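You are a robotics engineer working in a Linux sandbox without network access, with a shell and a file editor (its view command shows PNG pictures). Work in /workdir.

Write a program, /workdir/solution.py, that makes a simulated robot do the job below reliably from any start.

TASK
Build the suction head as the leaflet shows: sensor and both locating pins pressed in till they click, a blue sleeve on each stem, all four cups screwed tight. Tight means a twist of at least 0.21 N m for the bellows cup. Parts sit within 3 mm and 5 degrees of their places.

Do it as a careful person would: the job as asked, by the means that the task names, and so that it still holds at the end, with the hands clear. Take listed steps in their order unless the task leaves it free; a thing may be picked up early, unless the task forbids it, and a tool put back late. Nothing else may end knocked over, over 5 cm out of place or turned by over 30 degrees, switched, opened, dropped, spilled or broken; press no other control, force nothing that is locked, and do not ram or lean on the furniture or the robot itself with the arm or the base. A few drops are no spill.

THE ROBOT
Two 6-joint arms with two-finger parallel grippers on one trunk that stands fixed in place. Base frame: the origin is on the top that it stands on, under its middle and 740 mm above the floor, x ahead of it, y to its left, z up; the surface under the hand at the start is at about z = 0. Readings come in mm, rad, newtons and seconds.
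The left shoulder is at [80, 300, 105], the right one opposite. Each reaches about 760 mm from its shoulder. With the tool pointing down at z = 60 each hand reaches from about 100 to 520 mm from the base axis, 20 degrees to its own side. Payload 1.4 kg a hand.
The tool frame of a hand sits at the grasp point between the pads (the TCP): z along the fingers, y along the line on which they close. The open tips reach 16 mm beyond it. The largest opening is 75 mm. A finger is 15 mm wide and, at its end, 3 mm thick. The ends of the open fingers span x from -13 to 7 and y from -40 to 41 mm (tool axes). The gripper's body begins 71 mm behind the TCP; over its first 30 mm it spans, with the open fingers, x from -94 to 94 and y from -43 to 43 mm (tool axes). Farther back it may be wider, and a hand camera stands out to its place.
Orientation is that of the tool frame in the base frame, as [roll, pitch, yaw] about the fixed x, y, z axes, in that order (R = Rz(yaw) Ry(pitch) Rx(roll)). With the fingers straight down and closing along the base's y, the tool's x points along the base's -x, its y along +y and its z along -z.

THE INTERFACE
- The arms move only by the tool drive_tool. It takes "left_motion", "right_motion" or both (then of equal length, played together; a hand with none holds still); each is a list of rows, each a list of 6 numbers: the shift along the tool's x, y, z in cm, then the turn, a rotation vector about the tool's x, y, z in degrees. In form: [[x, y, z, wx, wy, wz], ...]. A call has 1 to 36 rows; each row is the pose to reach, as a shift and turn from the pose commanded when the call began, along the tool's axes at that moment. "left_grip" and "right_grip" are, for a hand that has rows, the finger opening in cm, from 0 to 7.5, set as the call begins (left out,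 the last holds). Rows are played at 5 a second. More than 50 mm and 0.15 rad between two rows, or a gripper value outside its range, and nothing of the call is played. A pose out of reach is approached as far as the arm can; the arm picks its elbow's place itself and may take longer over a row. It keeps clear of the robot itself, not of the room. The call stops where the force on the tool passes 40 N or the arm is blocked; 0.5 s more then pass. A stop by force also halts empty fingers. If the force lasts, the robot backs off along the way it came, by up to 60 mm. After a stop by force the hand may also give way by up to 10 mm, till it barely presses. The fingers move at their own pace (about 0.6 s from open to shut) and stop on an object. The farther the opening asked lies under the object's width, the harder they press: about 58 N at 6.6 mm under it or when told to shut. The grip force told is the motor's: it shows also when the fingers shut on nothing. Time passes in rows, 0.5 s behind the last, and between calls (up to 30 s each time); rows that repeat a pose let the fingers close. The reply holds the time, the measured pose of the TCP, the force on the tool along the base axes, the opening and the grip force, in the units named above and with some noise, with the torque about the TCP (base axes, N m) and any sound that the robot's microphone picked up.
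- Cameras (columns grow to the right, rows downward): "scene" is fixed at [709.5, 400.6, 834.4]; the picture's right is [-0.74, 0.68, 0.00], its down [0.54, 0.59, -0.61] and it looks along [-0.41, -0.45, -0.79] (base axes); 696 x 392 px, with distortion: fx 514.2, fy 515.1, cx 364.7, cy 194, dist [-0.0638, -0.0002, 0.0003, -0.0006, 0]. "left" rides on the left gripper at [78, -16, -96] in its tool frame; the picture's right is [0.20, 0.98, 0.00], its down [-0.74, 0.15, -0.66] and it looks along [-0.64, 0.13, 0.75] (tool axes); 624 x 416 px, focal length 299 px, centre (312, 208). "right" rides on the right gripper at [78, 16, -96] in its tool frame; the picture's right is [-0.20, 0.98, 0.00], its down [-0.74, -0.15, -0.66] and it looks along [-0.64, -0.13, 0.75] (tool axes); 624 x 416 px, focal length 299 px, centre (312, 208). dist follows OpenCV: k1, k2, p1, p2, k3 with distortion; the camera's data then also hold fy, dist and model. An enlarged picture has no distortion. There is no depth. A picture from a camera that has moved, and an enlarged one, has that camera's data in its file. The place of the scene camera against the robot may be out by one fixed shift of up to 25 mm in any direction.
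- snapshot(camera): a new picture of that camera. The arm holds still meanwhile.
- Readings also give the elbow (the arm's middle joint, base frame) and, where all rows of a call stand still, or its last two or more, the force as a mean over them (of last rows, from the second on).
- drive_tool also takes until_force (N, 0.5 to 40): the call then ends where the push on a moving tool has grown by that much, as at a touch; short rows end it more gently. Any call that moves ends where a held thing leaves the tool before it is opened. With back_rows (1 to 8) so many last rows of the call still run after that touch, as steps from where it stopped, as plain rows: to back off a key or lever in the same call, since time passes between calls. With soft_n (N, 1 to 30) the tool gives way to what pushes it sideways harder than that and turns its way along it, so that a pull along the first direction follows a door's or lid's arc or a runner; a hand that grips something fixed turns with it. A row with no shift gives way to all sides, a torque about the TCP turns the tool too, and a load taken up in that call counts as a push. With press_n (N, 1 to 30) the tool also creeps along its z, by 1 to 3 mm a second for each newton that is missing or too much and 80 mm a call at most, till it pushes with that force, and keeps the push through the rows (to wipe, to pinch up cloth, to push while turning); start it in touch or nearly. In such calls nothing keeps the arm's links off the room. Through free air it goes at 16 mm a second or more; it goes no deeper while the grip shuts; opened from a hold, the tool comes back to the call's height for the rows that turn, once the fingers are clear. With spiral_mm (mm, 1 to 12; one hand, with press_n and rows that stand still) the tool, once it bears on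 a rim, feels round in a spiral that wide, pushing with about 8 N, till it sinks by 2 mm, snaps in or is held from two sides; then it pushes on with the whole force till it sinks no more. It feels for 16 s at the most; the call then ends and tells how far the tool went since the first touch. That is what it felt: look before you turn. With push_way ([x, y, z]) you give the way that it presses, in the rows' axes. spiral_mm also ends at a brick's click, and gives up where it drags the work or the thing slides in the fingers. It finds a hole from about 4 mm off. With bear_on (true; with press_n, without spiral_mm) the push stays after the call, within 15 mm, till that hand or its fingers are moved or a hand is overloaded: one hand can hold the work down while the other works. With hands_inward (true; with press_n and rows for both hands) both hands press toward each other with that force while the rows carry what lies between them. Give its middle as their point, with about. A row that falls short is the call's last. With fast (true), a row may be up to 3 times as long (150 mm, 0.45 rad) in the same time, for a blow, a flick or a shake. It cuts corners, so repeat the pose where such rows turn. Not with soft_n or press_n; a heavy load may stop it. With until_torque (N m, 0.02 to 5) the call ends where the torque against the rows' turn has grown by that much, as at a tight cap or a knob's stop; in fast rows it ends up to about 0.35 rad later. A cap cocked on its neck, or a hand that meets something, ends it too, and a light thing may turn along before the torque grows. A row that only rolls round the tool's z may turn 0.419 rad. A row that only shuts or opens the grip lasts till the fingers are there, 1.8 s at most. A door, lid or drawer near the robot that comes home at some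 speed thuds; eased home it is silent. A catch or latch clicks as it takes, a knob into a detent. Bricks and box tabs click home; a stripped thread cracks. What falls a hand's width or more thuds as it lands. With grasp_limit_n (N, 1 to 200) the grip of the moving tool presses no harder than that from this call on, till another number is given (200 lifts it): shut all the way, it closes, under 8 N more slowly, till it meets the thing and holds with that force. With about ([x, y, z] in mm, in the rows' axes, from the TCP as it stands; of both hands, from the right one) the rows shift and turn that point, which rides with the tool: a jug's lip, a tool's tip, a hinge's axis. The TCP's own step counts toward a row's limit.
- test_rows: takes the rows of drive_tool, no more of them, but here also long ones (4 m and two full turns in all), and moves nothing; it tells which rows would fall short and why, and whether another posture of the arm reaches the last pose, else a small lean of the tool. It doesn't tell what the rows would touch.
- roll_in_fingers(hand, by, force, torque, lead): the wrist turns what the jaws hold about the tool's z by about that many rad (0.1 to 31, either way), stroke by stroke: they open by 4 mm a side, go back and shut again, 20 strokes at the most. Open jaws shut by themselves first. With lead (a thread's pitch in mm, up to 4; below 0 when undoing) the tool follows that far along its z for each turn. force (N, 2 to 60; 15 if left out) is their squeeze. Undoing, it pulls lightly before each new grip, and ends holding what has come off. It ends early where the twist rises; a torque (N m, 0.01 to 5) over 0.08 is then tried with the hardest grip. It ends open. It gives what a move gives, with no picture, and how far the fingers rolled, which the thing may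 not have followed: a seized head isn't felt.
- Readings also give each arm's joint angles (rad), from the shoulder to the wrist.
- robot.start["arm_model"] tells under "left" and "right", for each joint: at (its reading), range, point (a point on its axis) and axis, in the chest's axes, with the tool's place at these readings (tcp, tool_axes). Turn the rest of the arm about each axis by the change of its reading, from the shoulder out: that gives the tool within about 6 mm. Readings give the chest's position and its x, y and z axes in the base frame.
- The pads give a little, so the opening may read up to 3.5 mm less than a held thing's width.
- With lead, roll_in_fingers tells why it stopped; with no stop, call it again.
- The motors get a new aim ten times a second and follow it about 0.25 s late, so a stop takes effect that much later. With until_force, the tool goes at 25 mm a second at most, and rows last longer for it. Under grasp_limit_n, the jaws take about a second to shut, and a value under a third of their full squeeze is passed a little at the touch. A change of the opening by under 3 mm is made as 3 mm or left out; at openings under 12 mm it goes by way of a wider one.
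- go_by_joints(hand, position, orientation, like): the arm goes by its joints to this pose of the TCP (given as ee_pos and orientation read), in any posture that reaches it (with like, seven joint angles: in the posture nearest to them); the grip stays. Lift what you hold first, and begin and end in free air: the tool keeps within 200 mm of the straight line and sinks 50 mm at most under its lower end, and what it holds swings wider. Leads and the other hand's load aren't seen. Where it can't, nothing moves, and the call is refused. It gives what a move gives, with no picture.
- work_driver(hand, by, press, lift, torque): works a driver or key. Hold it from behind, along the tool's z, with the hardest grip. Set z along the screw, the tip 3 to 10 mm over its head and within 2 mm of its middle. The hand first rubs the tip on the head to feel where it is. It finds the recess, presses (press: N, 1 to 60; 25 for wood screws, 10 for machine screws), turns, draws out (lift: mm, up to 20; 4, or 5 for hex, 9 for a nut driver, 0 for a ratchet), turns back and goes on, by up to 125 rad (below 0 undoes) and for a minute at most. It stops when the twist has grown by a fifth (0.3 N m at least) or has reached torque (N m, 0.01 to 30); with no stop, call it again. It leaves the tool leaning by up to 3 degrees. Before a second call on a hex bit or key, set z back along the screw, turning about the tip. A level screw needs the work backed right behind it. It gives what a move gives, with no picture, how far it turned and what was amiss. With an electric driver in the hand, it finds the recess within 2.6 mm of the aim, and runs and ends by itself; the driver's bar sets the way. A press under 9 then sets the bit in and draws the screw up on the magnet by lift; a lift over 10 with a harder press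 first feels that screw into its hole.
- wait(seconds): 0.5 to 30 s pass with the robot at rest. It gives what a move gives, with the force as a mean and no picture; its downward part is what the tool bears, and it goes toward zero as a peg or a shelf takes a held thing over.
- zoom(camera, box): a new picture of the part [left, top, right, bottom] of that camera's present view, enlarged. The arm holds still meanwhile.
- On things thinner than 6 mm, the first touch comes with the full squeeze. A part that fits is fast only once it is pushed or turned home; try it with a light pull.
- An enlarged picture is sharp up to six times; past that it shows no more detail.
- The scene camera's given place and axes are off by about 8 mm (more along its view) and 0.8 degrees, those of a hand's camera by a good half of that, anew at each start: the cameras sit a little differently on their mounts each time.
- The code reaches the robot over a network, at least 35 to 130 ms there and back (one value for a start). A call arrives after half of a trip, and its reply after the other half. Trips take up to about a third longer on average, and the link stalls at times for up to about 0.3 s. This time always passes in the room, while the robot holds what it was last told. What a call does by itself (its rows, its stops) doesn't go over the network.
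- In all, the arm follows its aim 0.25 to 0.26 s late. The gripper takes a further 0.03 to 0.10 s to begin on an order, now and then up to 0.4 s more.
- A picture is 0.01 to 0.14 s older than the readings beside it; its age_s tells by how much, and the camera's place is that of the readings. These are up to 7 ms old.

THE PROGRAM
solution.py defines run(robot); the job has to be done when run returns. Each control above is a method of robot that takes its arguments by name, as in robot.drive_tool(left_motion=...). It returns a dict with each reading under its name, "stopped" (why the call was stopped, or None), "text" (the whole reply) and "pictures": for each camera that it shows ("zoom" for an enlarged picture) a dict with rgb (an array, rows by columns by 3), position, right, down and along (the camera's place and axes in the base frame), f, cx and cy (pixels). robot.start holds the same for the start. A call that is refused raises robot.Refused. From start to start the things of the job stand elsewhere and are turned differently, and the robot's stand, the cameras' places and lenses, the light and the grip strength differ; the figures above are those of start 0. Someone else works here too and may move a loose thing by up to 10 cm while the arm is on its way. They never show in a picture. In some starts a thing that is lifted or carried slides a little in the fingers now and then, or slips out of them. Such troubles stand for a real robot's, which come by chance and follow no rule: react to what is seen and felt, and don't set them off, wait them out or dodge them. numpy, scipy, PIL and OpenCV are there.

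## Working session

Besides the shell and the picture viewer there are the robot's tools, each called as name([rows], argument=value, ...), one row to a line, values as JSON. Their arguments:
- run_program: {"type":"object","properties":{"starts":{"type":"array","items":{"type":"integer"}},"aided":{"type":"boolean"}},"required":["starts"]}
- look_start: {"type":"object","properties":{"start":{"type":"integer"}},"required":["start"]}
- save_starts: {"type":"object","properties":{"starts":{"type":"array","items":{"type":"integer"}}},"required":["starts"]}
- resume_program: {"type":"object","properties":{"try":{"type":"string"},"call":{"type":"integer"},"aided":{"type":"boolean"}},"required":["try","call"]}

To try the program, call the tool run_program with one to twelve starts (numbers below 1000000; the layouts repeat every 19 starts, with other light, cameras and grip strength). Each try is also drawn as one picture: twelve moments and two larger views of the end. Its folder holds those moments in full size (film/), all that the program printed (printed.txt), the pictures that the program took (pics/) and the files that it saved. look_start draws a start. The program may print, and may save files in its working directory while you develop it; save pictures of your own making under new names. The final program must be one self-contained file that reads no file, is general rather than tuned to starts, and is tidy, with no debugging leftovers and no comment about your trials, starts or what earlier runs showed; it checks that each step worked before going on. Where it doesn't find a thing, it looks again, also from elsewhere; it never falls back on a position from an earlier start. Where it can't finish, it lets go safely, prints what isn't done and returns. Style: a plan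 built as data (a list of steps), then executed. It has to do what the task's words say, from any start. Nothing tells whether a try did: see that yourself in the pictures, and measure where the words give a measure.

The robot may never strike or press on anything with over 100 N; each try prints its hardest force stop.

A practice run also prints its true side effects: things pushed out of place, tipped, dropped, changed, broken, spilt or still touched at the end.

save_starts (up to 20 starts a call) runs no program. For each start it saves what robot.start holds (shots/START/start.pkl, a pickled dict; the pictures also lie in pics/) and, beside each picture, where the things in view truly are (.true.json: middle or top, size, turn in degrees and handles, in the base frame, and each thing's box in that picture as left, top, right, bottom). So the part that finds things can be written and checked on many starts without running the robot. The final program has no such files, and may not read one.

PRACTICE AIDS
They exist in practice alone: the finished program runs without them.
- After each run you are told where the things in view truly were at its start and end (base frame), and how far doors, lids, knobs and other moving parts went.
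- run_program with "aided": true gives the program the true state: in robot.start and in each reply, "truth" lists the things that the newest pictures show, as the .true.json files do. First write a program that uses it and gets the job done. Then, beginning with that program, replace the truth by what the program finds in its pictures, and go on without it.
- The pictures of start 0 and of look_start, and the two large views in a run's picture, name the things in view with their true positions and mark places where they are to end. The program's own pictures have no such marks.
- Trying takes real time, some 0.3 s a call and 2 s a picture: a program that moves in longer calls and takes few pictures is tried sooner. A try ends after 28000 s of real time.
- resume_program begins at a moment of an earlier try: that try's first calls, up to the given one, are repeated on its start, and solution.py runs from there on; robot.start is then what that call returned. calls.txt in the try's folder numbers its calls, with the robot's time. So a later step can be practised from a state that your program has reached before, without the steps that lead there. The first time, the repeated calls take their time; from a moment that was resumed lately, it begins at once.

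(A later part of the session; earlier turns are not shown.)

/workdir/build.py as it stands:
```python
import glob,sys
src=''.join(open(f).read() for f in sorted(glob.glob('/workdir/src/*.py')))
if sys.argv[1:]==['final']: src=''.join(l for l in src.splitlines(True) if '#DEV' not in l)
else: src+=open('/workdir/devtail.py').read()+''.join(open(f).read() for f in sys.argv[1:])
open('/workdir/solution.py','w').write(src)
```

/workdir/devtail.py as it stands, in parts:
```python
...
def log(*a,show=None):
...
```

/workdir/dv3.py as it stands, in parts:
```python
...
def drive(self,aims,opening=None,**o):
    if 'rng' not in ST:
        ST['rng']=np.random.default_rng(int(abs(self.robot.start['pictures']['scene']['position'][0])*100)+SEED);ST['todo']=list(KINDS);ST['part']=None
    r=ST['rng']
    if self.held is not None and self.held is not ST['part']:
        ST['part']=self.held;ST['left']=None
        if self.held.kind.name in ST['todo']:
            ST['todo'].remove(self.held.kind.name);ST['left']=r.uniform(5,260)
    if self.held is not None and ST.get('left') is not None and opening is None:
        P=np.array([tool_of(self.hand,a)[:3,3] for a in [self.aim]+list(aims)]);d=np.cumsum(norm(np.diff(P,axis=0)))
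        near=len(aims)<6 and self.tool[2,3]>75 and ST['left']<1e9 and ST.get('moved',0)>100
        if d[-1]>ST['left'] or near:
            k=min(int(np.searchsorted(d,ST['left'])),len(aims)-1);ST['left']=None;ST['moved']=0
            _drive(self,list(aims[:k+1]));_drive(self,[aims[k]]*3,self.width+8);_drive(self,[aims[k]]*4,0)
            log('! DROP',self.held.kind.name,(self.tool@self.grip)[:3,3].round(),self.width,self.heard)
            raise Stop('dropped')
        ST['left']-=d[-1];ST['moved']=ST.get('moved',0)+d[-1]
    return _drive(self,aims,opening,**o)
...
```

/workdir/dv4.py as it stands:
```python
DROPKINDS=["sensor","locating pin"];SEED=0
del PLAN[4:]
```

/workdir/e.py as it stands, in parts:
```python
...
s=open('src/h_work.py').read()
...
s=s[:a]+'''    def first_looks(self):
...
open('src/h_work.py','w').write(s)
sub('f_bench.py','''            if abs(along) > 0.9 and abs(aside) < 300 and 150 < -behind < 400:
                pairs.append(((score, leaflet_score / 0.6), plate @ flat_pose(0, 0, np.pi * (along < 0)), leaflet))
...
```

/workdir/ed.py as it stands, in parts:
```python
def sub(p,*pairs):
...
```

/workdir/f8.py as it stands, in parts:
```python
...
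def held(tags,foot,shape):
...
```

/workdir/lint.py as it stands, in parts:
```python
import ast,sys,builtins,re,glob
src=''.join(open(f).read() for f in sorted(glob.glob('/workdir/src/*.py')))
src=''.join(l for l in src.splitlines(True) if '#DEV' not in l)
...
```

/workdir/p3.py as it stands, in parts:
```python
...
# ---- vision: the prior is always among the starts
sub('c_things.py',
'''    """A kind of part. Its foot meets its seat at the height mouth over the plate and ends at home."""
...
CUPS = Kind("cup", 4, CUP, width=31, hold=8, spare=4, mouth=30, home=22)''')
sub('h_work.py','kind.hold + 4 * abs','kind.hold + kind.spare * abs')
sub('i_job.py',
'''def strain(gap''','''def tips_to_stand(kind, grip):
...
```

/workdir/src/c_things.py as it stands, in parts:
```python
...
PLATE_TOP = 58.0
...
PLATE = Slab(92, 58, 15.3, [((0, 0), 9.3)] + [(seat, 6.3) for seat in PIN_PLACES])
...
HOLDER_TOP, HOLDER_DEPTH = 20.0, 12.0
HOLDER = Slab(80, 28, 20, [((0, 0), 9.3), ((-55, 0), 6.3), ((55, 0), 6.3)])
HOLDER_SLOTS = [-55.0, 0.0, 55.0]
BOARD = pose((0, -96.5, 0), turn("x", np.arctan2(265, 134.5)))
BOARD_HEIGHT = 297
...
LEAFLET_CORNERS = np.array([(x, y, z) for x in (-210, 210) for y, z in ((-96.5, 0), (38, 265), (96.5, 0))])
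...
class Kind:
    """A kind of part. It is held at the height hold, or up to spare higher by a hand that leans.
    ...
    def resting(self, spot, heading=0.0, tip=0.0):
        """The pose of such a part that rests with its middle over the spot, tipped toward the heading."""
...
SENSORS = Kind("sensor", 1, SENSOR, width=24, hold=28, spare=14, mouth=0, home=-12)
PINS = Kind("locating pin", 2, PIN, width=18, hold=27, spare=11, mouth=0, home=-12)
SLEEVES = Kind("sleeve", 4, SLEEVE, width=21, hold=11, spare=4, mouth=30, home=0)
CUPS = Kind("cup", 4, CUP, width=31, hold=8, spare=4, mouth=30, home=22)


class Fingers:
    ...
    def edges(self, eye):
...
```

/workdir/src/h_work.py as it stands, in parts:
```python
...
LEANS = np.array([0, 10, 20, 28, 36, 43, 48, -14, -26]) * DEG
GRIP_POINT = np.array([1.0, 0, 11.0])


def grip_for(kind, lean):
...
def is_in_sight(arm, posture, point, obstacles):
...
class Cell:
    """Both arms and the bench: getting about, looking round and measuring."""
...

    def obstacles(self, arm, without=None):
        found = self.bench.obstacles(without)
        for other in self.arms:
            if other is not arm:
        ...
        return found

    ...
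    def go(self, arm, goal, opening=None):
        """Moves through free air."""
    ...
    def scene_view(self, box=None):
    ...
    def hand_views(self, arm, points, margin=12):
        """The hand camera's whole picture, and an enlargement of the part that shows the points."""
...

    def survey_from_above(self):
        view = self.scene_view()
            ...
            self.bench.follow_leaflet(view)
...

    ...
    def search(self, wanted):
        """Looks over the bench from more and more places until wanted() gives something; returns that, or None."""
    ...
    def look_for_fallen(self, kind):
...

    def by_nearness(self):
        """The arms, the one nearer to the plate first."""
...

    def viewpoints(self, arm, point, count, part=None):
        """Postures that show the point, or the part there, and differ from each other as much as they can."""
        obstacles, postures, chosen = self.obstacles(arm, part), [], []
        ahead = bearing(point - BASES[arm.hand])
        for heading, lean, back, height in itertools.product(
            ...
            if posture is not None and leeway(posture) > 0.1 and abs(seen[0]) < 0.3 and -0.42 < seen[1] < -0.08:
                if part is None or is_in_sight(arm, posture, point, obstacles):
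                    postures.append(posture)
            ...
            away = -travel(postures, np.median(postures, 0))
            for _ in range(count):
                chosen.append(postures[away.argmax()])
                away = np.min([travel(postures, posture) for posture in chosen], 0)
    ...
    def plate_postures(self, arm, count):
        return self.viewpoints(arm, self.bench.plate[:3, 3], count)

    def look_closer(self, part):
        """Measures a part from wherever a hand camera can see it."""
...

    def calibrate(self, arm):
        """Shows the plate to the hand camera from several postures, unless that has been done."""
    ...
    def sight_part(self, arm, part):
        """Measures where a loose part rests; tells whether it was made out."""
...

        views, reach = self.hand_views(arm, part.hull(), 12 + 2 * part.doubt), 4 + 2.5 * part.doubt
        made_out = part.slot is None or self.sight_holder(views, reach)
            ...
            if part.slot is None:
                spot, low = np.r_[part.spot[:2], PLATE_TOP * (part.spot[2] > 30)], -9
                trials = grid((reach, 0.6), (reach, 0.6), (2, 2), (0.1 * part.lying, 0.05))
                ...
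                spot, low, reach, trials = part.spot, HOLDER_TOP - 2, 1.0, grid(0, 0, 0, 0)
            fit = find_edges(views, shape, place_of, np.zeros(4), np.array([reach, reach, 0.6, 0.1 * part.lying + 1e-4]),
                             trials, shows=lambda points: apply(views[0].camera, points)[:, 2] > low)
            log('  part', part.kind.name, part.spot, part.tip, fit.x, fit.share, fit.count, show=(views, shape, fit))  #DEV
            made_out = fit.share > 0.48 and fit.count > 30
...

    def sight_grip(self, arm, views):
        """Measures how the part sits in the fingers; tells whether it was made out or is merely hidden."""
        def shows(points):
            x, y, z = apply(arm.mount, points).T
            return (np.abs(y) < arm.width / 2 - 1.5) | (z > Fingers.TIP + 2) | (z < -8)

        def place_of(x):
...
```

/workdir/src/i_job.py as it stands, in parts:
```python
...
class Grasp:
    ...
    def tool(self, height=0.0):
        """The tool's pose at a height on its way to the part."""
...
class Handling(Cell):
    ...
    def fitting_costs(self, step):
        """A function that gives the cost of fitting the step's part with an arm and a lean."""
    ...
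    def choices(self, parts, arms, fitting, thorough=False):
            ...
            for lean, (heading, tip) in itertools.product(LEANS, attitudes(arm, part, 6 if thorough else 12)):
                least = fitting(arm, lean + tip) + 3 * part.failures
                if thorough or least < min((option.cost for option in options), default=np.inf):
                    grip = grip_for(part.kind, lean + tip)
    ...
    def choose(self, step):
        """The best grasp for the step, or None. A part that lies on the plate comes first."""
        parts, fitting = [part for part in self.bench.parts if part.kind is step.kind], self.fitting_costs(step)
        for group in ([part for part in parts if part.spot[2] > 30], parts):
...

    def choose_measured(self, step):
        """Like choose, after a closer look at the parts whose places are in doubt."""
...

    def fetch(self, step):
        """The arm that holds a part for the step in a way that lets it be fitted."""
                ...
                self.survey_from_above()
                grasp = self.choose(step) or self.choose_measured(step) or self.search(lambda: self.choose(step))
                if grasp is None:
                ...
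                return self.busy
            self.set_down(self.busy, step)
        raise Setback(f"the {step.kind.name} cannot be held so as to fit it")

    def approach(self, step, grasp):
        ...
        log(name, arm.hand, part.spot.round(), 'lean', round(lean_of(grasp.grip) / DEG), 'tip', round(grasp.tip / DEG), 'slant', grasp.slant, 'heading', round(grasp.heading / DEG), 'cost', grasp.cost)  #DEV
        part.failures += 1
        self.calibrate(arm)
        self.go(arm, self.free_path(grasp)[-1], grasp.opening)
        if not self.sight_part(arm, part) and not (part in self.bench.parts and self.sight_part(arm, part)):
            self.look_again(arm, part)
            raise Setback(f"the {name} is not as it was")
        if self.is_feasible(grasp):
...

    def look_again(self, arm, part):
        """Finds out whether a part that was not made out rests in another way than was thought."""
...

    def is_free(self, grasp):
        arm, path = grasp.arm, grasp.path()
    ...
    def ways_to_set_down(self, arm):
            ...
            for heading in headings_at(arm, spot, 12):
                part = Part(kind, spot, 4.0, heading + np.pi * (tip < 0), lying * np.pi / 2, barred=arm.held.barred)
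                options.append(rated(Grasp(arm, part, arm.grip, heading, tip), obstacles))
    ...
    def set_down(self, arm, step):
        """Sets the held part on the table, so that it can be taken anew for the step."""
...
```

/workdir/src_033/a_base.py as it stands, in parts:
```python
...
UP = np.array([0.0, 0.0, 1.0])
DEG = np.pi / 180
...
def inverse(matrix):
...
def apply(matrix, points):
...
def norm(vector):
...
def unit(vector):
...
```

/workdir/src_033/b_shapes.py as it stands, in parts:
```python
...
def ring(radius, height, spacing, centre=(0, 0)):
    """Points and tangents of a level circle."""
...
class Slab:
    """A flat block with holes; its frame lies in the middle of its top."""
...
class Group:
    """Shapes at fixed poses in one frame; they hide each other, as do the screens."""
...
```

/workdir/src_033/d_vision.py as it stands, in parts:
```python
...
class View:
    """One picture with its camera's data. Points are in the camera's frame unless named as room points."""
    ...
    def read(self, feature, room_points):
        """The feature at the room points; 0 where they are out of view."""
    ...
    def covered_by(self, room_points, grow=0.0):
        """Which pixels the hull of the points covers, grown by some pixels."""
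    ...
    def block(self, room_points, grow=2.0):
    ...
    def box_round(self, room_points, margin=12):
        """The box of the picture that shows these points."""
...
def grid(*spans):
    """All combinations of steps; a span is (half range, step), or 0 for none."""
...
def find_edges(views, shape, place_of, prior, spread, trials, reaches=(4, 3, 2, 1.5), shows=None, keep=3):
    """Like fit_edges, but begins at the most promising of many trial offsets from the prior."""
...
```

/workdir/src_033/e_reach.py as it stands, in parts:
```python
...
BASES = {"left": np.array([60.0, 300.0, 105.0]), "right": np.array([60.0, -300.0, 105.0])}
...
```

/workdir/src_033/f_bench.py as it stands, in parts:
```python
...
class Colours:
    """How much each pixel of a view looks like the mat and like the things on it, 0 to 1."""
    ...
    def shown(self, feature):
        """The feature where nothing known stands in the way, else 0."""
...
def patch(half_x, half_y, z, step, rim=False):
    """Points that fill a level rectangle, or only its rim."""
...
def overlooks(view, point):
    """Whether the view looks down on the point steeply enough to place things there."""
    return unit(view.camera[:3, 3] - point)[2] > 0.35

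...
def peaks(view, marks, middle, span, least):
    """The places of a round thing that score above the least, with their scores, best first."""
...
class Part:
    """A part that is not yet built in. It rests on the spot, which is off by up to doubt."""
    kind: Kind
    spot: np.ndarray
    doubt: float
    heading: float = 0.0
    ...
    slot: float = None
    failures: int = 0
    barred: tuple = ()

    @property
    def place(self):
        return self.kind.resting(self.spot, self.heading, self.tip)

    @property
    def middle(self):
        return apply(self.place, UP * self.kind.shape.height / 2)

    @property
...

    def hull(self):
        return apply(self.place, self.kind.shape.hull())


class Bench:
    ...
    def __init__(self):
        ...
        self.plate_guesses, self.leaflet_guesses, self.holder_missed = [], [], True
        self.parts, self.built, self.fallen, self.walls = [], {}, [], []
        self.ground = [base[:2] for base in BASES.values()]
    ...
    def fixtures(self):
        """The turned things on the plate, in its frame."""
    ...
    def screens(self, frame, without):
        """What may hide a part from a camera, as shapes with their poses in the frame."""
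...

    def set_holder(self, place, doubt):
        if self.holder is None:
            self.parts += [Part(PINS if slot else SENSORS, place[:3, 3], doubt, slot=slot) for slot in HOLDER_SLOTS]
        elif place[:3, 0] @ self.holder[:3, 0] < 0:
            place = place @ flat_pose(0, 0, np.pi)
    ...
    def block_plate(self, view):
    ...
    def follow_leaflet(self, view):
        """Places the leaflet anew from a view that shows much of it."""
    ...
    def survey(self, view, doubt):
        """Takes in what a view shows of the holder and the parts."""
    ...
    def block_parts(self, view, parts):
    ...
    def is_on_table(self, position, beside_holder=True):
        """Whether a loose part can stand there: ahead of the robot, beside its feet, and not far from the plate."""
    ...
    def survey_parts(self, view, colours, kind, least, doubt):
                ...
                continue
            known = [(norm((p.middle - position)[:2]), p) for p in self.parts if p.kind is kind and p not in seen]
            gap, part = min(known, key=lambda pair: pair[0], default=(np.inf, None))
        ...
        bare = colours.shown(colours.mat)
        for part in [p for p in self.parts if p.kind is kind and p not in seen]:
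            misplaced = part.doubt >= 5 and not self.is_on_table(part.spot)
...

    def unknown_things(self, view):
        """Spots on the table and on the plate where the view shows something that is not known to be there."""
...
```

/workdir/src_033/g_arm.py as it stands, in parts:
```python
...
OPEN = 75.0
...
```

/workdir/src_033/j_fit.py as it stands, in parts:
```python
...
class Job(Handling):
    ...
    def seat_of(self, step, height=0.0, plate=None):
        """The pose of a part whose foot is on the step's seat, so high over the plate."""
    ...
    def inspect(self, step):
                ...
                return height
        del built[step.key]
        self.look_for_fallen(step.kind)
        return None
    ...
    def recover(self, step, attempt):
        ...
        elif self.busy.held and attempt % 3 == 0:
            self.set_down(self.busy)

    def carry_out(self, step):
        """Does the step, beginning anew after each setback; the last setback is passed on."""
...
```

```bash
cd /workdir && cat > p4.py <<'EOF'
from ed import sub
def cut(p,a,b,new):
    p='/workdir/src/'+p;s=open(p).read();i=s.index(a);j=s.index(b,i);assert s.count(a)==1,(a,s.count(a));open(p,'w').write(s[:i]+new+s[j:])
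sub('c_things.py','HOLDER_SLOTS = [-55.0, 0.0, 55.0]\n','',
'mouth=30, home=22)\n','mouth=30, home=22)\nHOLDER_SLOTS = [(PINS, -55), (SENSORS, 0), (PINS, 55)]\n')
sub('f_bench.py',
'''    return unit(view.camera[:3, 3] - point)[2] > 0.35''','''    return unit(view.camera[:3, 3] - point)[..., 2] > 0.35''',
'''    """A part that is not yet built in. It rests on the spot, which is off by up to doubt."""''',
'''    """A part that is not yet built in. It rests on the spot, which is off by up to doubt.

    It keeps the headings from which it was tried in vain, and the arms that cannot get at it.
    """''',
'    failures: int = 0\n','    tried: tuple = ()\n',
'''    def hull(self):
        return apply(self.place, self.kind.shape.hull())
''','''    @property
    def footing(self):
        """The spot, at the true height of what the part rests on."""
        return np.r_[self.spot[:2], min((0, HOLDER_TOP, PLATE_TOP), key=lambda level: abs(level - self.spot[2]))]

    def hull(self):
        return apply(self.place, self.kind.shape.hull())
''',
'''self.parts, self.built, self.fallen, self.walls = [], {}, [], []''','''self.parts, self.built, self.walls = [], {}, []''',
'''    def set_holder(self, place, doubt):
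        if self.holder is None:
            self.parts += [Part(PINS if slot else SENSORS, place[:3, 3], doubt, slot=slot) for slot in HOLDER_SLOTS]
''','''    def parts_of(self, kind):
        return [part for part in self.parts if part.kind is kind]

    def lacks(self, kind):
        """Whether fewer parts of this kind are known than the job takes."""
        return len(self.parts_of(kind)) + sum(built is kind for built, _ in self.built) < kind.count

    def in_empty_slots(self, kind):
        """Parts of this kind as they would stand in those of the holder's slots that are thought empty."""
        filled = [part.slot for part in self.parts]
        return [Part(kind, apply(self.holder, (slot, 0, -HOLDER_DEPTH)), 4.0, slot=slot)
                for fitting, slot in HOLDER_SLOTS if fitting is kind and slot not in filled and self.holder is not None]

    def set_holder(self, place, doubt):
        if self.holder is None:
            self.parts += [Part(kind, place[:3, 3], doubt, slot=slot) for kind, slot in HOLDER_SLOTS]
''',
'''known = [(norm((p.middle - position)[:2]), p) for p in self.parts if p.kind is kind and p not in seen]''',
'''known = [(norm((p.middle - position)[:2]), p) for p in self.parts_of(kind) if p not in seen]''',
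'''[p for p in self.parts if p.kind is kind and p not in seen]:''','''[p for p in self.parts_of(kind) if p not in seen]:''')
cut('f_bench.py','    def unknown_things','    def obstacles','''    def table_spots(self):
        """A grid of places where a loose part can be."""
        return np.array([spot for spot in apply(self.plate, patch(480, 320, -PLATE_TOP, 40)) if self.is_on_table(spot)])

    def unknown_things(self, view):
        """Spots on the plate, the holder and the table where the view shows something not known to be there."""
        def blobs(odd, level, middle, span, least):
            marks = [(odd, np.vstack([ring(r, level + 9, 4)[0] for r in (3, 7)]), 1.0),
                     (odd, ring(42, level + 9, 10)[0], -1.5)]
            return [spot + UP * level for spot, _ in peaks(view, marks, middle, span, least)]

        def on_top(slab, place, level, colour):
            odd = colours.shown(1 - colour) * view.covered_by(apply(place, slab.corners * 0.95))
            return [spot for spot in blobs(odd, level, place[:2, 3], 120, 0.3)
                    if (np.abs(apply(inverse(place), spot)[:2]) < slab.half).all()]

        colours, blocked = Colours(view), view.blocked.copy()
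        self.block_parts(view, self.parts)
        for shape, place in self.fixtures():
            view.block(apply(self.plate @ place, shape.hull() * (1.25, 1.25, 1.03)))
        found = on_top(PLATE, self.plate, PLATE_TOP, colours.orange)
        self.block_plate(view)
        view.block(apply(self.leaflet, LEAFLET_CORNERS * (1.02, 1.04, 1.02)))
        if not self.holder_missed:
            found += on_top(HOLDER, self.holder, HOLDER_TOP, colours.pale)
            view.block(apply(self.holder, HOLDER.hull() * 1.05))
        found += filter(self.is_on_table, blobs(colours.shown(1 - colours.mat), 0, self.plate[:2, 3], 540, 0.4))
        view.blocked = blocked
        return [spot for spot in found if overlooks(view, spot)]

    def recognised(self, view, kind, spot, without=()):
        """The part of this kind that the view shows resting near the spot in whatever way, or None."""
        def tried(heading, tip):
            def place_of(x):
                return inverse(view.camera) @ kind.resting(spot + x[:3], heading + x[3], tip)

            shape = Group([(kind.shape, np.eye(4))], self.screens(kind.resting(spot, heading, tip), without))
            turning = 0.11 if tip == np.pi / 2 else 1e-4
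            fit = find_edges([view], shape, place_of, np.zeros(4), np.array([25, 25, 1, turning]),
                             grid((24, 1), (24, 1), 0, (turning, 0.1)), (6, 4, 3, 2), keep=1)
            share = fit.count / max(fit.shown, 0.8 * len(kind.shape.edges(inverse(fit.place)[:3, 3])[0]))
            tried.log.append((share, fit.count, heading + fit.x[3], tip, shape, fit))  #DEV
            return share, Part(kind, spot + fit.x[:3], 4.0, heading + fit.x[3], tip)

        tried.log = []  #DEV
        ways = [(0.0, 0.0)] + [(0.0, np.pi)] * (kind is CUPS) + [(k * np.pi / 10, np.pi / 2) for k in range(20)]
        share, part = max((tried(*way) for way in ways), key=lambda pair: pair[0])
        tried.log.sort(key=lambda e: -e[0]); log('recognised', kind.name, spot.round(), part.spot.round(), [(round(float(e[0]), 2), e[1], round(e[2] / DEG), round(e[3] / DEG)) for e in tried.log[:3]], show=([view], *tried.log[0][4:]))  #DEV
        return part if share > 0.45 else None

''')
cut('h_work.py','    def survey_from_above','    def by_nearness','''    def scene_overlooks(self):
        return overlooks(View(self.robot.start["pictures"]["scene"]), self.bench.plate[:3, 3])

    def survey_from_above(self):
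        if self.scene_overlooks():
            view = self.scene_view()
            self.bench.follow_leaflet(view)
            self.bench.survey(view, 7.0)

    def survey_by_hand(self, arm, view):
        if arm.held:
            view.block(apply(arm.tool @ arm.grip, arm.held.kind.shape.hull() * 1.2))
        self.bench.survey(view, 5.0)

    def by_use(self):
        """The arms, the one that is at work first."""
        return sorted(self.arms, key=lambda arm: (not arm.sightings, arm is not self.busy))

    def views_all_over(self, near):
        """Gives ever new views of the table, most of them round a point, each with the camera that took it."""
        spots = self.bench.table_spots() + 10 * UP
        worth = 1 / (1 + (norm((spots - near)[:, :2]) / 100) ** 2)
        for arm in self.by_use():
            untried = norm(spots - BASES[arm.hand]) < 760
            cameras = [(functools.partial(self.hand_view, arm), 0.85), (self.scene_view, 0.15)]
            with suppress(Setback):
                self.calibrate(arm)
                while (worth * untried).max() > 0.01:
                    spot = spots[np.argmax(worth * untried)]
                    untried &= norm(spots - spot) > 45
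                    for posture in self.viewpoints(arm, spot, 1):
                        with suppress(Setback):
                            self.go(arm, posture, OPEN)
                        log(' lookout', arm.hand, spot, (worth * untried).max())  #DEV
                        for camera, gain in cameras[:1 + self.scene_overlooks()]:
                            view = camera()
                            yield view, camera
                            worth *= 1 - gain * view.read(view.blocked == 0, spots) * overlooks(view, spots)

    def leads(self, kind, near):
        """Gives parts of this kind that may be there, as more and more of the bench is seen."""
        def is_fresh(spot):
            return sum(norm((spot - other)[:2]) < 20 for other in tried) < 3

        bench, known, tried = self.bench, list(self.bench.parts), []
        yield from sorted(bench.in_empty_slots(kind), key=lambda part: norm(part.spot - near))
        for view, camera in self.views_all_over(near):
            spots = sorted(filter(is_fresh, bench.unknown_things(view)), key=lambda spot: norm(spot - near))[:3]
            tried += spots
            found = [bench.recognised(camera(view.box_round(spot + SURROUNDINGS)), kind, spot) for spot in spots]
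            yield from filter(None, found)
            bench.survey(view, 7.0)
            for part in bench.parts_of(kind):
                if part not in known and is_fresh(part.spot):
                    tried += [part.spot] * 2
                    yield part

    def find_another(self, kind, near):
        """Searches the bench, if a part of this kind is lacking, for one that rests in whatever way."""
        return self.bench.lacks(kind) and any(self.confirm(part) for part in self.leads(kind, near))

''')
sub('h_work.py',
'GRIP_POINT = np.array([1.0, 0, 11.0])\n','GRIP_POINT = np.array([1.0, 0, 11.0])\nSURROUNDINGS = Slab(50, 50, -30, []).hull()\n',
'''    def viewpoints(self, arm, point, count, part=None):
        """Postures that show the point, or the part there, and differ from each other as much as they can."""
        obstacles, postures, chosen = self.obstacles(arm, part), [], []
''','''    def viewpoints(self, arm, point, count, part=None, covered=False):
        """Postures that show the point, or the part there, and differ from each other as much as they can."""
        obstacles, postures, chosen = self.obstacles(arm, part), [], []
''',
'if part is None or is_in_sight(arm, posture, point, obstacles):','if covered or is_in_sight(arm, posture, point, obstacles):',
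'            for _ in range(count):\n                chosen','            for _ in range(min(count, len(postures))):\n                chosen',
'return self.viewpoints(arm, self.bench.plate[:3, 3], count)','return self.viewpoints(arm, self.bench.plate[:3, 3], count, covered=True)',
'spot, low = np.r_[part.spot[:2], PLATE_TOP * (part.spot[2] > 30)], -9','spot, low = part.footing, -9',
'''            fit = find_edges(views, shape, place_of, np.zeros(4), np.array([reach, reach, 0.6, 0.1 * part.lying + 1e-4]),
                             trials, shows=lambda points: apply(views[0].camera, points)[:, 2] > low)
''','''            spread = np.array([reach, reach, 0.6, 0.1 * part.lying + 1e-4])
            fit = max((find_edges(order, shape, place_of, np.zeros(4), spread, trials, shows=shows)
                       for order in (views, views[::-1])), key=lambda found: found.share)
''',
'''        views, reach = self.hand_views(arm, part.hull()''','''        def shows(points):
            return apply(views[0].camera, points)[:, 2] > low

        views, reach = self.hand_views(arm, part.hull()''',
'''    def sight_grip(self''','''    def sight_anew(self, arm, part):
        """Like sight_part, for a part that may rest in another way than was thought."""
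        if part.slot is not None or part not in self.bench.parts:
            return False
        view = self.hand_views(arm, part.spot + SURROUNDINGS)[1]
        found = self.bench.recognised(view, part.kind, part.footing, [part])
        if found is not None:
            part.spot, part.heading, part.tip, part.doubt = found.spot, found.heading, found.tip, found.doubt
        return found is not None and self.sight_part(arm, part)

    def sight_grip(self''')
cut('h_work.py','    def look_closer','    def calibrate(self, arm)','''    def confirm(self, part):
        """Tells whether a hand camera makes the part out from some place; if not, it is forgotten."""
        parts = self.bench.parts
        if part not in parts:
            parts.append(part)
        places = ((arm, posture) for arm in self.by_use() for posture in self.viewpoints(arm, part.middle, 3, part))
        for arm, posture in itertools.islice(places, 3):
            with suppress(Setback):
                self.calibrate(arm)
                self.go(arm, posture, OPEN)
                if self.sight_part(arm, part) or self.sight_anew(arm, part):
                    return True
            if part not in parts:
                return False
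        parts.remove(part)
        return False

''')
sub('i_job.py',
'''                least = fitting(arm, lean + tip) + 3 * part.failures
''','''                least = fitting(arm, lean + tip) + sum(3 + 5 * (np.cos(heading - other) > 0.9) for other in part.tried)
''',
'''parts, fitting = [part for part in self.bench.parts if part.kind is step.kind], self.fitting_costs(step)''',
'''parts, fitting = self.bench.parts_of(step.kind), self.fitting_costs(step)''',
', barred=arm.held.barred)',')',
'''        part.failures += 1
        self.calibrate(arm)
''','''        part.tried += (grasp.heading,)
        try:
            self.calibrate(arm)
        except Setback:
            part.barred += (arm,)
            raise
''',
'''            self.look_again(arm, part)
''','''            if not (part in self.bench.parts and self.confirm(part)):
                self.find_another(part.kind, part.spot)
''',
'''self.choose(step) or self.choose_measured(step) or self.search(lambda: self.choose(step))''','''self.choose(step) or self.choose_after_search(step)''')
cut('i_job.py','    def choose_measured','    def fetch','''    def choose_after_search(self, step):
        """Like choose, after a closer look at the parts whose places are in doubt and a search for lacking ones."""
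        for part in self.bench.parts_of(step.kind):
            if part.doubt > 2 and part in self.bench.parts:
                self.confirm(part)
        grasp = self.choose(step)
        while grasp is None and self.find_another(step.kind, self.bench.plate[:3, 3]):
            grasp = self.choose(step)
        return grasp

''')
cut('i_job.py','    def look_again','    def is_free','')
sub('j_fit.py','''        del built[step.key]
        self.look_for_fallen(step.kind)''','''        del built[step.key]
        self.find_another(step.kind, self.seat_of(step)[:3, 3])''',
'''            self.look_for_fallen(step.kind)''','''            self.find_another(step.kind, self.busy.tool[:3, 3])''',
'''            self.set_down(self.busy)

    def carry''','''            self.set_down(self.busy, step)

    def carry''',
'''                self.set_down(self.busy)
''','''                self.set_down(self.busy, unfinished)
''')
EOF
python p4.py && python build.py final && python lint.py; grep -n "failures\|fallen\|self.search" src/*.py
```

```text
undefined []
unused ['run']
unknown attrs []
lines 2406 long 5
```

```bash
cd /workdir && sed -i "s/ST\['left'\]=r.uniform(5,260)/ST['left']=r.uniform(25,70) if r.uniform()<.6 else r.uniform(70,260)/" dv3.py && printf 'DROPKINDS=["sensor","locating pin"];SEED=1\ndel PLAN[4:]\n' > dv4.py && python build.py dv4.py dv3.py
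```

```text
(no output)
```

run_program(starts=[0,1,2,3,5,6,9,11])

```text
start 0: the program ran to its end; ended at 337 s after 228 calls; force stops 0; side effects: none; picture: runs/034_start0/film.png
truly, at the start (base frame, mm): spacer sleeve middle [498.0, 76.0, 11.0], turned 171.0 degrees; spacer sleeve middle [538.0, -44.0, 11.0], turned -178.0 degrees; spacer sleeve middle [278.0, 68.0, 11.0], turned -176.0 degrees; spacer sleeve middle [211.0, 36.0, 11.0], turned -164.0 degrees; bellows cup middle [623.0, 10.0, 19.0], turned 122.0 degrees; bellows cup middle [616.0, -59.0, 19.0], turned 78.0 degrees; bellows cup middle [181.0, 94.0, 19.0], turned 69.0 degrees; bellows cup middle [87.0, 72.0, 19.0], turned 54.0 degrees; locating pin middle [260.0, -161.0, 37.0], turned 73.0 degrees; locating pin middle [154.0, -129.0, 37.0], turned 73.0 degrees; part sensor middle [207.0, -145.0, 36.0], turned 73.0 degrees; leaflet middle [436.0, -341.0, 133.0], turned -177.0 degrees; pin holder middle [207.0, -145.0, 10.0], turned 163.0 degrees
truly, at the end (base frame, mm): spacer sleeve middle [498.0, 76.0, 11.0], turned 171.0 degrees; spacer sleeve middle [538.0, -44.0, 11.0], turned -178.0 degrees; spacer sleeve middle [278.0, 68.0, 11.0], turned -176.0 degrees; spacer sleeve middle [211.0, 36.0, 11.0], turned -164.0 degrees; bellows cup middle [623.0, 10.0, 19.0], turned 122.0 degrees; bellows cup middle [616.0, -59.0, 19.0], turned 78.0 degrees; bellows cup middle [181.0, 94.0, 19.0], turned 69.0 degrees; bellows cup middle [87.0, 72.0, 19.0], turned 54.0 degrees; locating pin middle [359.0, -26.0, 75.0], turned -124.0 degrees; locating pin middle [360.0, -110.0, 75.0], turned 146.0 degrees; part sensor middle [360.0, -68.0, 74.0], turned 12.0 degrees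; pin holder middle [207.0, -145.0, 10.0], turned 163.0 degrees; leaflet middle [436.0, -341.0, 133.0], turned -177.0 degrees
! DROP sensor [ 208. -145.   64.] 0.00 
SETBACK sensor (0, 0) dropped
lost 0.00 [152.34  75.59   6.02] 
! DROP locating pin [266. -66. 107.] 0.00 : snap
SETBACK locating pin (0, -42) dropped
lost 0.00 [93.51 39.19 48.51] : snap
The suction head is built.
cpu 50 calls 228

start 1: the program ran to its end; ended at 235 s after 149 calls; force stops 0; side effects: none; picture: runs/034_start1/film.png
truly, at the start (base frame, mm): spacer sleeve middle [245.0, -185.0, 11.0], turned -81.0 degrees; spacer sleeve middle [172.0, -136.0, 11.0], turned -111.0 degrees; spacer sleeve middle [320.0, -530.0, 11.0], turned -102.0 degrees; spacer sleeve middle [255.0, -426.0, 11.0], turned -53.0 degrees; bellows cup middle [366.0, -139.0, 19.0], turned 153.0 degrees; bellows cup middle [379.0, 14.0, 19.0], turned 179.0 degrees; bellows cup middle [177.0, -436.0, 19.0], turned -159.0 degrees; bellows cup middle [211.0, -547.0, 19.0], turned 164.0 degrees; locating pin middle [418.0, -363.0, 37.0], turned 162.0 degrees; locating pin middle [384.0, -468.0, 37.0], turned 162.0 degrees; part sensor middle [401.0, -416.0, 36.0], turned 162.0 degrees; pin holder middle [401.0, -416.0, 10.0], turned -108.0 degrees
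truly, at the end (base frame, mm): spacer sleeve middle [245.0, -185.0, 11.0], turned -81.0 degrees; spacer sleeve middle [172.0, -136.0, 11.0], turned -111.0 degrees; spacer sleeve middle [320.0, -530.0, 11.0], turned -102.0 degrees; spacer sleeve middle [255.0, -426.0, 11.0], turned -53.0 degrees; bellows cup middle [366.0, -139.0, 19.0], turned 153.0 degrees; bellows cup middle [379.0, 14.0, 19.0], turned 179.0 degrees; bellows cup middle [177.0, -436.0, 19.0], turned -159.0 degrees; bellows cup middle [211.0, -547.0, 19.0], turned 164.0 degrees; locating pin middle [418.0, -363.0, 37.0], turned 162.0 degrees; locating pin middle [384.0, -468.0, 37.0], turned 162.0 degrees; part sensor middle [423.0, -316.0, 12.0], turned 53.0 degrees; pin holder middle [401.0, -416.0, 10.0], turned -108.0 degrees; leaflet middle [582.0, -183.0, 133.0], turned -94.0 degrees
! DROP sensor [ 378. -329.   95.] 0.00 
SETBACK sensor (0, 0) dropped
lost 0.00 [40.22 59.   37.73] 
SETBACK sensor (0, 0) the sensor is not as it was
SETBACK sensor (0, 0) no sensor is to be found within reach
SETBACK sensor (0, 0) no sensor is to be found within reach
SETBACK sensor (0, 0) no sensor is to be found within reach
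SETBACK sensor (0, 0) no sensor is to be found within reach
SETBACK sensor (0, 0) no sensor is to be found within reach
SETBACK sensor (0, 0) no sensor is to be found within reach
SETBACK sensor (0, 0) no sensor is to be found within reach
SETBACK sensor (0, 0) no sensor is to be found within reach
Stopped: no sensor is to be found within reach. Not done: press the sensor in, press locating pin 1 in, press locating pin 2 in.
cpu 50 calls 149

start 2: the program ran to its end; ended at 402 s after 274 calls; force stops 0; side effects: none; picture: runs/034_start2/film.png
truly, at the start (base frame, mm): spacer sleeve middle [222.0, -119.0, 11.0], turned -46.0 degrees; spacer sleeve middle [286.0, -8.0, 11.0], turned -46.0 degrees; spacer sleeve middle [368.0, -359.0, 11.0], turned -51.0 degrees; spacer sleeve middle [434.0, -344.0, 11.0], turned -47.0 degrees; bellows cup middle [200.0, 16.0, 19.0], turned -150.0 degrees; bellows cup middle [415.0, -467.0, 19.0], turned -100.0 degrees; bellows cup middle [570.0, -404.0, 19.0], turned -159.0 degrees; locating pin middle [490.0, -239.0, 37.0], turned -133.0 degrees; locating pin middle [570.0, -313.0, 37.0], turned -133.0 degrees; part sensor middle [530.0, -276.0, 36.0], turned -133.0 degrees; leaflet middle [490.0, 12.0, 133.0], turned -49.0 degrees
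truly, at the end (base frame, mm): spacer sleeve middle [222.0, -119.0, 11.0], turned -46.0 degrees; spacer sleeve middle [286.0, -8.0, 11.0], turned -46.0 degrees; spacer sleeve middle [368.0, -359.0, 11.0], turned -51.0 degrees; spacer sleeve middle [434.0, -344.0, 11.0], turned -47.0 degrees; bellows cup middle [65.0, -66.0, 19.0], turned -127.0 degrees; bellows cup middle [200.0, 16.0, 19.0], turned -150.0 degrees; bellows cup middle [415.0, -467.0, 19.0], turned -100.0 degrees; bellows cup middle [570.0, -404.0, 19.0], turned -159.0 degrees; locating pin middle [490.0, -239.0, 37.0], turned -133.0 degrees; locating pin middle [571.0, -314.0, 37.0], turned -133.0 degrees; part sensor middle [131.0, 81.0, 12.0], turned 169.0 degrees; pin holder middle [530.0, -276.0, 10.0], turned -43.0 degrees; leaflet middle [490.0, 12.0, 133.0], turned -49.0 degrees
! DROP sensor [ 525. -264.   83.] 0.00 
SETBACK sensor (0, 0) dropped
lost 0.00 [169.64  64.91  24.08] 
! slid [-0.69 -0.25 -2.  ] [-0.52 -0.07] 0.65 0.66 #29
SETBACK sensor (0, 0) the sensor is not home on its seat
! set down [129.08  86.76   0.  ] heading 80 tip -90
SETBACK sensor (0, 0) something holds the right hand back
SETBACK sensor (0, 0) something holds the right hand back
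SETBACK sensor (0, 0) something holds the right hand back
SETBACK sensor (0, 0) something holds the right hand back
SETBACK sensor (0, 0) something holds the right hand back
SETBACK sensor (0, 0) something holds the right hand back
SETBACK sensor (0, 0) something holds the right hand back
SETBACK sensor (0, 0) something holds the right hand back
Stopped: something holds the right hand back. Not done: press the sensor in, press locating pin 1 in, press locating pin 2 in.
cpu 42 calls 274

start 3: the program ran to its end; ended at 461 s after 291 calls; force stops 0; side effects: none; picture: runs/034_start3/film.png
truly, at the start (base frame, mm): spacer sleeve middle [232.0, 283.0, 11.0], turned -150.0 degrees; spacer sleeve middle [436.0, 216.0, 11.0], turned -102.0 degrees; spacer sleeve middle [79.0, -10.0, 11.0], turned -109.0 degrees; spacer sleeve middle [188.0, 51.0, 11.0], turned -109.0 degrees; bellows cup middle [309.0, 311.0, 19.0], turned 148.0 degrees; bellows cup middle [454.0, 311.0, 19.0], turned 109.0 degrees; bellows cup middle [60.0, -147.0, 19.0], turned 116.0 degrees; bellows cup middle [93.0, -92.0, 19.0], turned 131.0 degrees; locating pin middle [298.0, -79.0, 37.0], turned 125.0 degrees; locating pin middle [208.0, -142.0, 37.0], turned 125.0 degrees; part sensor middle [253.0, -111.0, 36.0], turned 125.0 degrees; pin holder middle [253.0, -111.0, 10.0], turned -145.0 degrees; leaflet middle [578.0, 48.0, 133.0], turned -123.0 degrees
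truly, at the end (base frame, mm): spacer sleeve middle [232.0, 283.0, 11.0], turned -150.0 degrees; spacer sleeve middle [436.0, 216.0, 11.0], turned -102.0 degrees; spacer sleeve middle [79.0, -10.0, 11.0], turned -109.0 degrees; spacer sleeve middle [188.0, 51.0, 11.0], turned -109.0 degrees; bellows cup middle [309.0, 311.0, 19.0], turned 148.0 degrees; bellows cup middle [454.0, 311.0, 19.0], turned 109.0 degrees; bellows cup middle [60.0, -147.0, 19.0], turned 116.0 degrees; bellows cup middle [93.0, -92.0, 19.0], turned 131.0 degrees; locating pin middle [272.0, 94.0, 76.0], turned -1.0 degrees; locating pin middle [332.0, 35.0, 75.0], turned -7.0 degrees; part sensor middle [303.0, 65.0, 74.0], turned 150.0 degrees; pin holder middle [253.0, -111.0, 10.0], turned -145.0 degrees; leaflet middle [580.0, 47.0, 133.0], turned -122.0 degrees
! other grasp 28 heading -65 slant 0 cost 9.55
! DROP sensor [306.  18. 114.] 0.00 
SETBACK sensor (0, 0) dropped
lost 0.00 [29.32 38.44 55.87] 
! set down [357.34 237.1    0.  ] heading -48 tip -90
! set down [357.34 237.1    0.  ] heading 72 tip 0
! DROP locating pin [284.  48. 136.] 0.00 : snap
SETBACK locating pin (0, -42) dropped
lost 0.00 [23.48 43.48 77.87] : snap
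The suction head is built.
cpu 47 calls 291

start 5: the program ran to its end; ended at 763 s after 540 calls; force stops 0; side effects: none; picture: runs/034_start5/film.png
truly, at the start (base frame, mm): spacer sleeve middle [115.0, -125.0, 11.0], turned -23.0 degrees; spacer sleeve middle [371.0, -52.0, 11.0], turned -48.0 degrees; spacer sleeve middle [320.0, -431.0, 11.0], turned -51.0 degrees; spacer sleeve middle [441.0, -274.0, 11.0], turned -60.0 degrees; bellows cup middle [52.0, -77.0, 19.0], turned -101.0 degrees; bellows cup middle [311.0, 4.0, 19.0], turned -140.0 degrees; bellows cup middle [381.0, -412.0, 19.0], turned -113.0 degrees; bellows cup middle [474.0, -448.0, 19.0], turned -168.0 degrees; locating pin middle [553.0, -276.0, 37.0], turned -149.0 degrees; locating pin middle [609.0, -371.0, 37.0], turned -149.0 degrees; part sensor middle [581.0, -324.0, 36.0], turned -149.0 degrees; leaflet middle [548.0, -19.0, 133.0], turned -44.0 degrees
truly, at the end (base frame, mm): spacer sleeve middle [115.0, -125.0, 11.0], turned -23.0 degrees; spacer sleeve middle [371.0, -52.0, 11.0], turned -48.0 degrees; spacer sleeve middle [320.0, -431.0, 11.0], turned -51.0 degrees; spacer sleeve middle [441.0, -274.0, 11.0], turned -60.0 degrees; bellows cup middle [52.0, -77.0, 19.0], turned -101.0 degrees; bellows cup middle [311.0, 4.0, 19.0], turned -140.0 degrees; bellows cup middle [381.0, -412.0, 19.0], turned -113.0 degrees; bellows cup middle [474.0, -448.0, 19.0], turned -168.0 degrees; locating pin middle [329.0, -222.0, 75.0], turned -142.0 degrees; locating pin middle [388.0, -162.0, 75.0], turned 169.0 degrees; part sensor middle [359.0, -192.0, 74.0], turned -32.0 degrees; leaflet middle [548.0, -19.0, 133.0], turned -44.0 degrees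; pin holder middle [581.0, -324.0, 10.0], turned -59.0 degrees
! DROP sensor [ 470. -210.  117.] 0.00 
SETBACK sensor (0, 0) dropped
lost 0.00 [92.85 65.34 58.97] 
SETBACK sensor (0, 0) no sensor is to be found within reach
! set down [184.05  31.15   0.  ] heading 69 tip -90
! set down [184.05  31.15   0.  ] heading 69 tip -90
! set down [184.05  31.15   0.  ] heading 69 tip -90
! set down [184.05  31.15   0.  ] heading 69 tip -90
SETBACK sensor (0, 0) the sensor cannot be held so as to fit it
! set down [184.05  31.15   0.  ] heading 69 tip -90
! set down [184.05  31.15   0.  ] heading 69 tip -90
! set down [184.05  31.15   0.  ] heading 69 tip -90
! set down [184.05  31.15   0.  ] heading 69 tip -90
SETBACK sensor (0, 0) the sensor cannot be held so as to fit it
! set down [184.05  31.15   0.  ] heading 69 tip -90
! set down [184.05  31.15   0.  ] heading 69 tip -90
! set down [184.05  31.15   0.  ] heading 69 tip -90
! set down [184.05  31.15   0.  ] heading 81 tip -90
SETBACK sensor (0, 0) the sensor cannot be held so as to fit it
! DROP locating pin [ 555. -274.   46.] 0.00 : snap
SETBACK locating pin (0, -42) dropped
lost 0.00 [198.64 120.34 -12.23] : snap
! slid [ 0.41 -0.15 -2.31] [0.17 0.51] 0.75 0.76 #122
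The suction head is built.
cpu 79 calls 540

start 6: the program ran to its end; ended at 286 s after 193 calls; force stops 0; side effects: none; picture: runs/034_start6/film.png
truly, at the start (base frame, mm): spacer sleeve middle [273.0, -99.0, 11.0], turned -34.0 degrees; spacer sleeve middle [360.0, -63.0, 11.0], turned -21.0 degrees; spacer sleeve middle [377.0, -381.0, 11.0], turned -45.0 degrees; spacer sleeve middle [445.0, -405.0, 11.0], turned -19.0 degrees; bellows cup middle [231.0, 4.0, 19.0], turned -97.0 degrees; bellows cup middle [70.0, -73.0, 19.0], turned -151.0 degrees; bellows cup middle [463.0, -456.0, 19.0], turned -140.0 degrees; bellows cup middle [525.0, -422.0, 19.0], turned -144.0 degrees; locating pin middle [520.0, -202.0, 37.0], turned -134.0 degrees; locating pin middle [599.0, -279.0, 37.0], turned -134.0 degrees; part sensor middle [559.0, -241.0, 36.0], turned -134.0 degrees; pin holder middle [559.0, -241.0, 10.0], turned -44.0 degrees; leaflet middle [503.0, 33.0, 133.0], turned -47.0 degrees
truly, at the end (base frame, mm): spacer sleeve middle [273.0, -99.0, 11.0], turned -34.0 degrees; spacer sleeve middle [360.0, -63.0, 11.0], turned -21.0 degrees; bellows cup middle [231.0, 4.0, 19.0], turned -97.0 degrees; bellows cup middle [70.0, -73.0, 19.0], turned -151.0 degrees; bellows cup middle [463.0, -456.0, 19.0], turned -140.0 degrees; locating pin middle [471.0, -237.0, 9.0], turned 124.0 degrees; locating pin middle [330.0, -222.0, 75.0], turned -117.0 degrees; part sensor middle [359.0, -192.0, 74.0], turned -94.0 degrees; leaflet middle [503.0, 33.0, 133.0], turned -47.0 degrees; pin holder middle [559.0, -241.0, 10.0], turned -44.0 degrees
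! DROP sensor [ 561. -238.   36.] 18.80 
SETBACK sensor (0, 0) dropped
! slid [  1.4    0.25 -21.99] [0.2  1.17] 0.25 0.51 #13
! slid [ 0.01 -0.04 -3.51] [-0.2  -1.14] 0.59 0.68 #16
! DROP locating pin [ 490. -223.   90.] 0.00 : snap: thud
SETBACK locating pin (0, -42) dropped
lost 0.00 [113.58 113.24  32.85] : snap: thud
SETBACK locating pin (0, 42) no locating pin is to be found within reach
SETBACK locating pin (0, 42) no locating pin is to be found within reach
SETBACK locating pin (0, 42) no locating pin is to be found within reach
SETBACK locating pin (0, 42) no locating pin is to be found within reach
SETBACK locating pin (0, 42) no locating pin is to be found within reach
SETBACK locating pin (0, 42) no locating pin is to be found within reach
SETBACK locating pin (0, 42) no locating pin is to be found within reach
SETBACK locating pin (0, 42) no locating pin is to be found within reach
SETBACK locating pin (0, 42) no locating pin is to be found within reach
SETBACK locating pin (0, 42) no locating pin is to be found within reach
Stopped: no locating pin is to be found within reach. Not done: press locating pin 2 in.
cpu 36 calls 193

start 9: the program ran to its end; ended at 440 s after 344 calls; force stops 0; side effects: none; picture: runs/034_start9/film.png
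truly, at the start (base frame, mm): spacer sleeve middle [226.0, -154.0, 11.0], turned -63.0 degrees; spacer sleeve middle [322.0, -45.0, 11.0], turned -62.0 degrees; spacer sleeve middle [443.0, -289.0, 11.0], turned -78.0 degrees; spacer sleeve middle [417.0, -380.0, 11.0], turned -83.0 degrees; bellows cup middle [247.0, -29.0, 19.0], turned -117.0 degrees; bellows cup middle [128.0, 9.0, 19.0], turned -170.0 degrees; bellows cup middle [553.0, -417.0, 19.0], turned -129.0 degrees; locating pin middle [509.0, -256.0, 37.0], turned -140.0 degrees; locating pin middle [580.0, -340.0, 37.0], turned -140.0 degrees; part sensor middle [544.0, -298.0, 36.0], turned -140.0 degrees; leaflet middle [586.0, -51.0, 133.0], turned -41.0 degrees
truly, at the end (base frame, mm): spacer sleeve middle [226.0, -154.0, 11.0], turned -63.0 degrees; spacer sleeve middle [322.0, -45.0, 11.0], turned -62.0 degrees; spacer sleeve middle [443.0, -290.0, 11.0], turned -79.0 degrees; spacer sleeve middle [417.0, -380.0, 11.0], turned -83.0 degrees; bellows cup middle [247.0, -29.0, 19.0], turned -117.0 degrees; bellows cup middle [128.0, 9.0, 19.0], turned -170.0 degrees; bellows cup middle [456.0, -435.0, 19.0], turned -163.0 degrees; bellows cup middle [553.0, -417.0, 19.0], turned -129.0 degrees; locating pin middle [393.0, -264.0, 9.0], turned -157.0 degrees; locating pin middle [329.0, -222.0, 75.0], turned -83.0 degrees; part sensor middle [359.0, -192.0, 74.0], turned -150.0 degrees; pin holder middle [545.0, -299.0, 10.0], turned -50.0 degrees; leaflet middle [586.0, -51.0, 133.0], turned -41.0 degrees
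! DROP sensor [ 547. -300.   53.] 0.00 
SETBACK sensor (0, 0) dropped
lost 0.00 [207.93  57.09  -5.78] 
! slid [ 0.56 -0.15 -0.16] [-0.33 -2.52] 0.57 0.66 #36
! DROP locating pin [ 394. -263.  114.] 0.00 : snap
SETBACK locating pin (0, -42) dropped
lost 0.00 [74.48 15.68 55.88] : snap
SETBACK locating pin (0, -42) the hand does not come to rest over the locating pin
SETBACK locating pin (0, -42) the way to the locating pin's place is not free
! other grasp 36 heading -11 slant 0 cost 19.00
SETBACK locating pin (0, 42) no locating pin is to be found within reach
SETBACK locating pin (0, 42) no locating pin is to be found within reach
SETBACK locating pin (0, 42) no locating pin is to be found within reach
SETBACK locating pin (0, 42) no locating pin is to be found within reach
SETBACK locating pin (0, 42) no locating pin is to be found within reach
SETBACK locating pin (0, 42) no locating pin is to be found within reach
SETBACK locating pin (0, 42) no locating pin is to be found within reach
SETBACK locating pin (0, 42) no locating pin is to be found within reach
SETBACK locating pin (0, 42) no locating pin is to be found within reach
SETBACK locating pin (0, 42) no locating pin is to be found within reach
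Stopped: no locating pin is to be found within reach. Not done: press locating pin 2 in.
cpu 95 calls 344

start 11: the program ran to its end; ended at 281 s after 181 calls; force stops 0; side effects: none; picture: runs/034_start11/film.png
truly, at the start (base frame, mm): spacer sleeve middle [149.0, -120.0, 11.0], turned -73.0 degrees; spacer sleeve middle [307.0, -35.0, 11.0], turned -55.0 degrees; spacer sleeve middle [302.0, -394.0, 11.0], turned -73.0 degrees; spacer sleeve middle [342.0, -326.0, 11.0], turned -33.0 degrees; bellows cup middle [49.0, -129.0, 19.0], turned -123.0 degrees; bellows cup middle [114.0, -9.0, 19.0], turned -171.0 degrees; bellows cup middle [359.0, -447.0, 19.0], turned -147.0 degrees; bellows cup middle [530.0, -407.0, 19.0], turned -152.0 degrees; locating pin middle [489.0, -251.0, 37.0], turned -129.0 degrees; locating pin middle [574.0, -320.0, 37.0], turned -129.0 degrees; part sensor middle [531.0, -286.0, 36.0], turned -129.0 degrees; leaflet middle [558.0, -62.0, 133.0], turned -42.0 degrees
truly, at the end (base frame, mm): spacer sleeve middle [149.0, -120.0, 11.0], turned -73.0 degrees; spacer sleeve middle [307.0, -35.0, 11.0], turned -55.0 degrees; spacer sleeve middle [302.0, -394.0, 11.0], turned -73.0 degrees; spacer sleeve middle [342.0, -326.0, 11.0], turned -33.0 degrees; bellows cup middle [49.0, -129.0, 19.0], turned -123.0 degrees; bellows cup middle [114.0, -9.0, 19.0], turned -171.0 degrees; bellows cup middle [359.0, -447.0, 19.0], turned -147.0 degrees; bellows cup middle [530.0, -407.0, 19.0], turned -152.0 degrees; locating pin middle [420.0, -232.0, 67.0], turned 67.0 degrees; locating pin middle [329.0, -222.0, 75.0], turned 22.0 degrees; part sensor middle [359.0, -192.0, 74.0], turned 1.0 degrees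; pin holder middle [532.0, -286.0, 10.0], turned -39.0 degrees; leaflet middle [558.0, -62.0, 133.0], turned -42.0 degrees
! DROP sensor [ 533. -286.   33.] 22.40 
SETBACK sensor (0, 0) dropped
! slid [  0.03  -0.7  -24.4 ] [-0.24  0.11] 0.20 0.68 #13
! DROP locating pin [ 379. -249.  121.] 0.00 : snap
SETBACK locating pin (0, -42) dropped
lost 0.00 [53.39 16.43 63.24] : snap
SETBACK locating pin (0, 42) no locating pin is to be found within reach
SETBACK locating pin (0, 42) no locating pin is to be found within reach
SETBACK locating pin (0, 42) no locating pin is to be found within reach
SETBACK locating pin (0, 42) no locating pin is to be found within reach
SETBACK locating pin (0, 42) no locating pin is to be found within reach
SETBACK locating pin (0, 42) no locating pin is to be found within reach
SETBACK locating pin (0, 42) no locating pin is to be found within reach
SETBACK locating pin (0, 42) no locating pin is to be found within reach
SETBACK locating pin (0, 42) no locating pin is to be found within reach
SETBACK locating pin (0, 42) no locating pin is to be found within reach
Stopped: no locating pin is to be found within reach. Not done: press locating pin 2 in.
cpu 37 calls 181
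```

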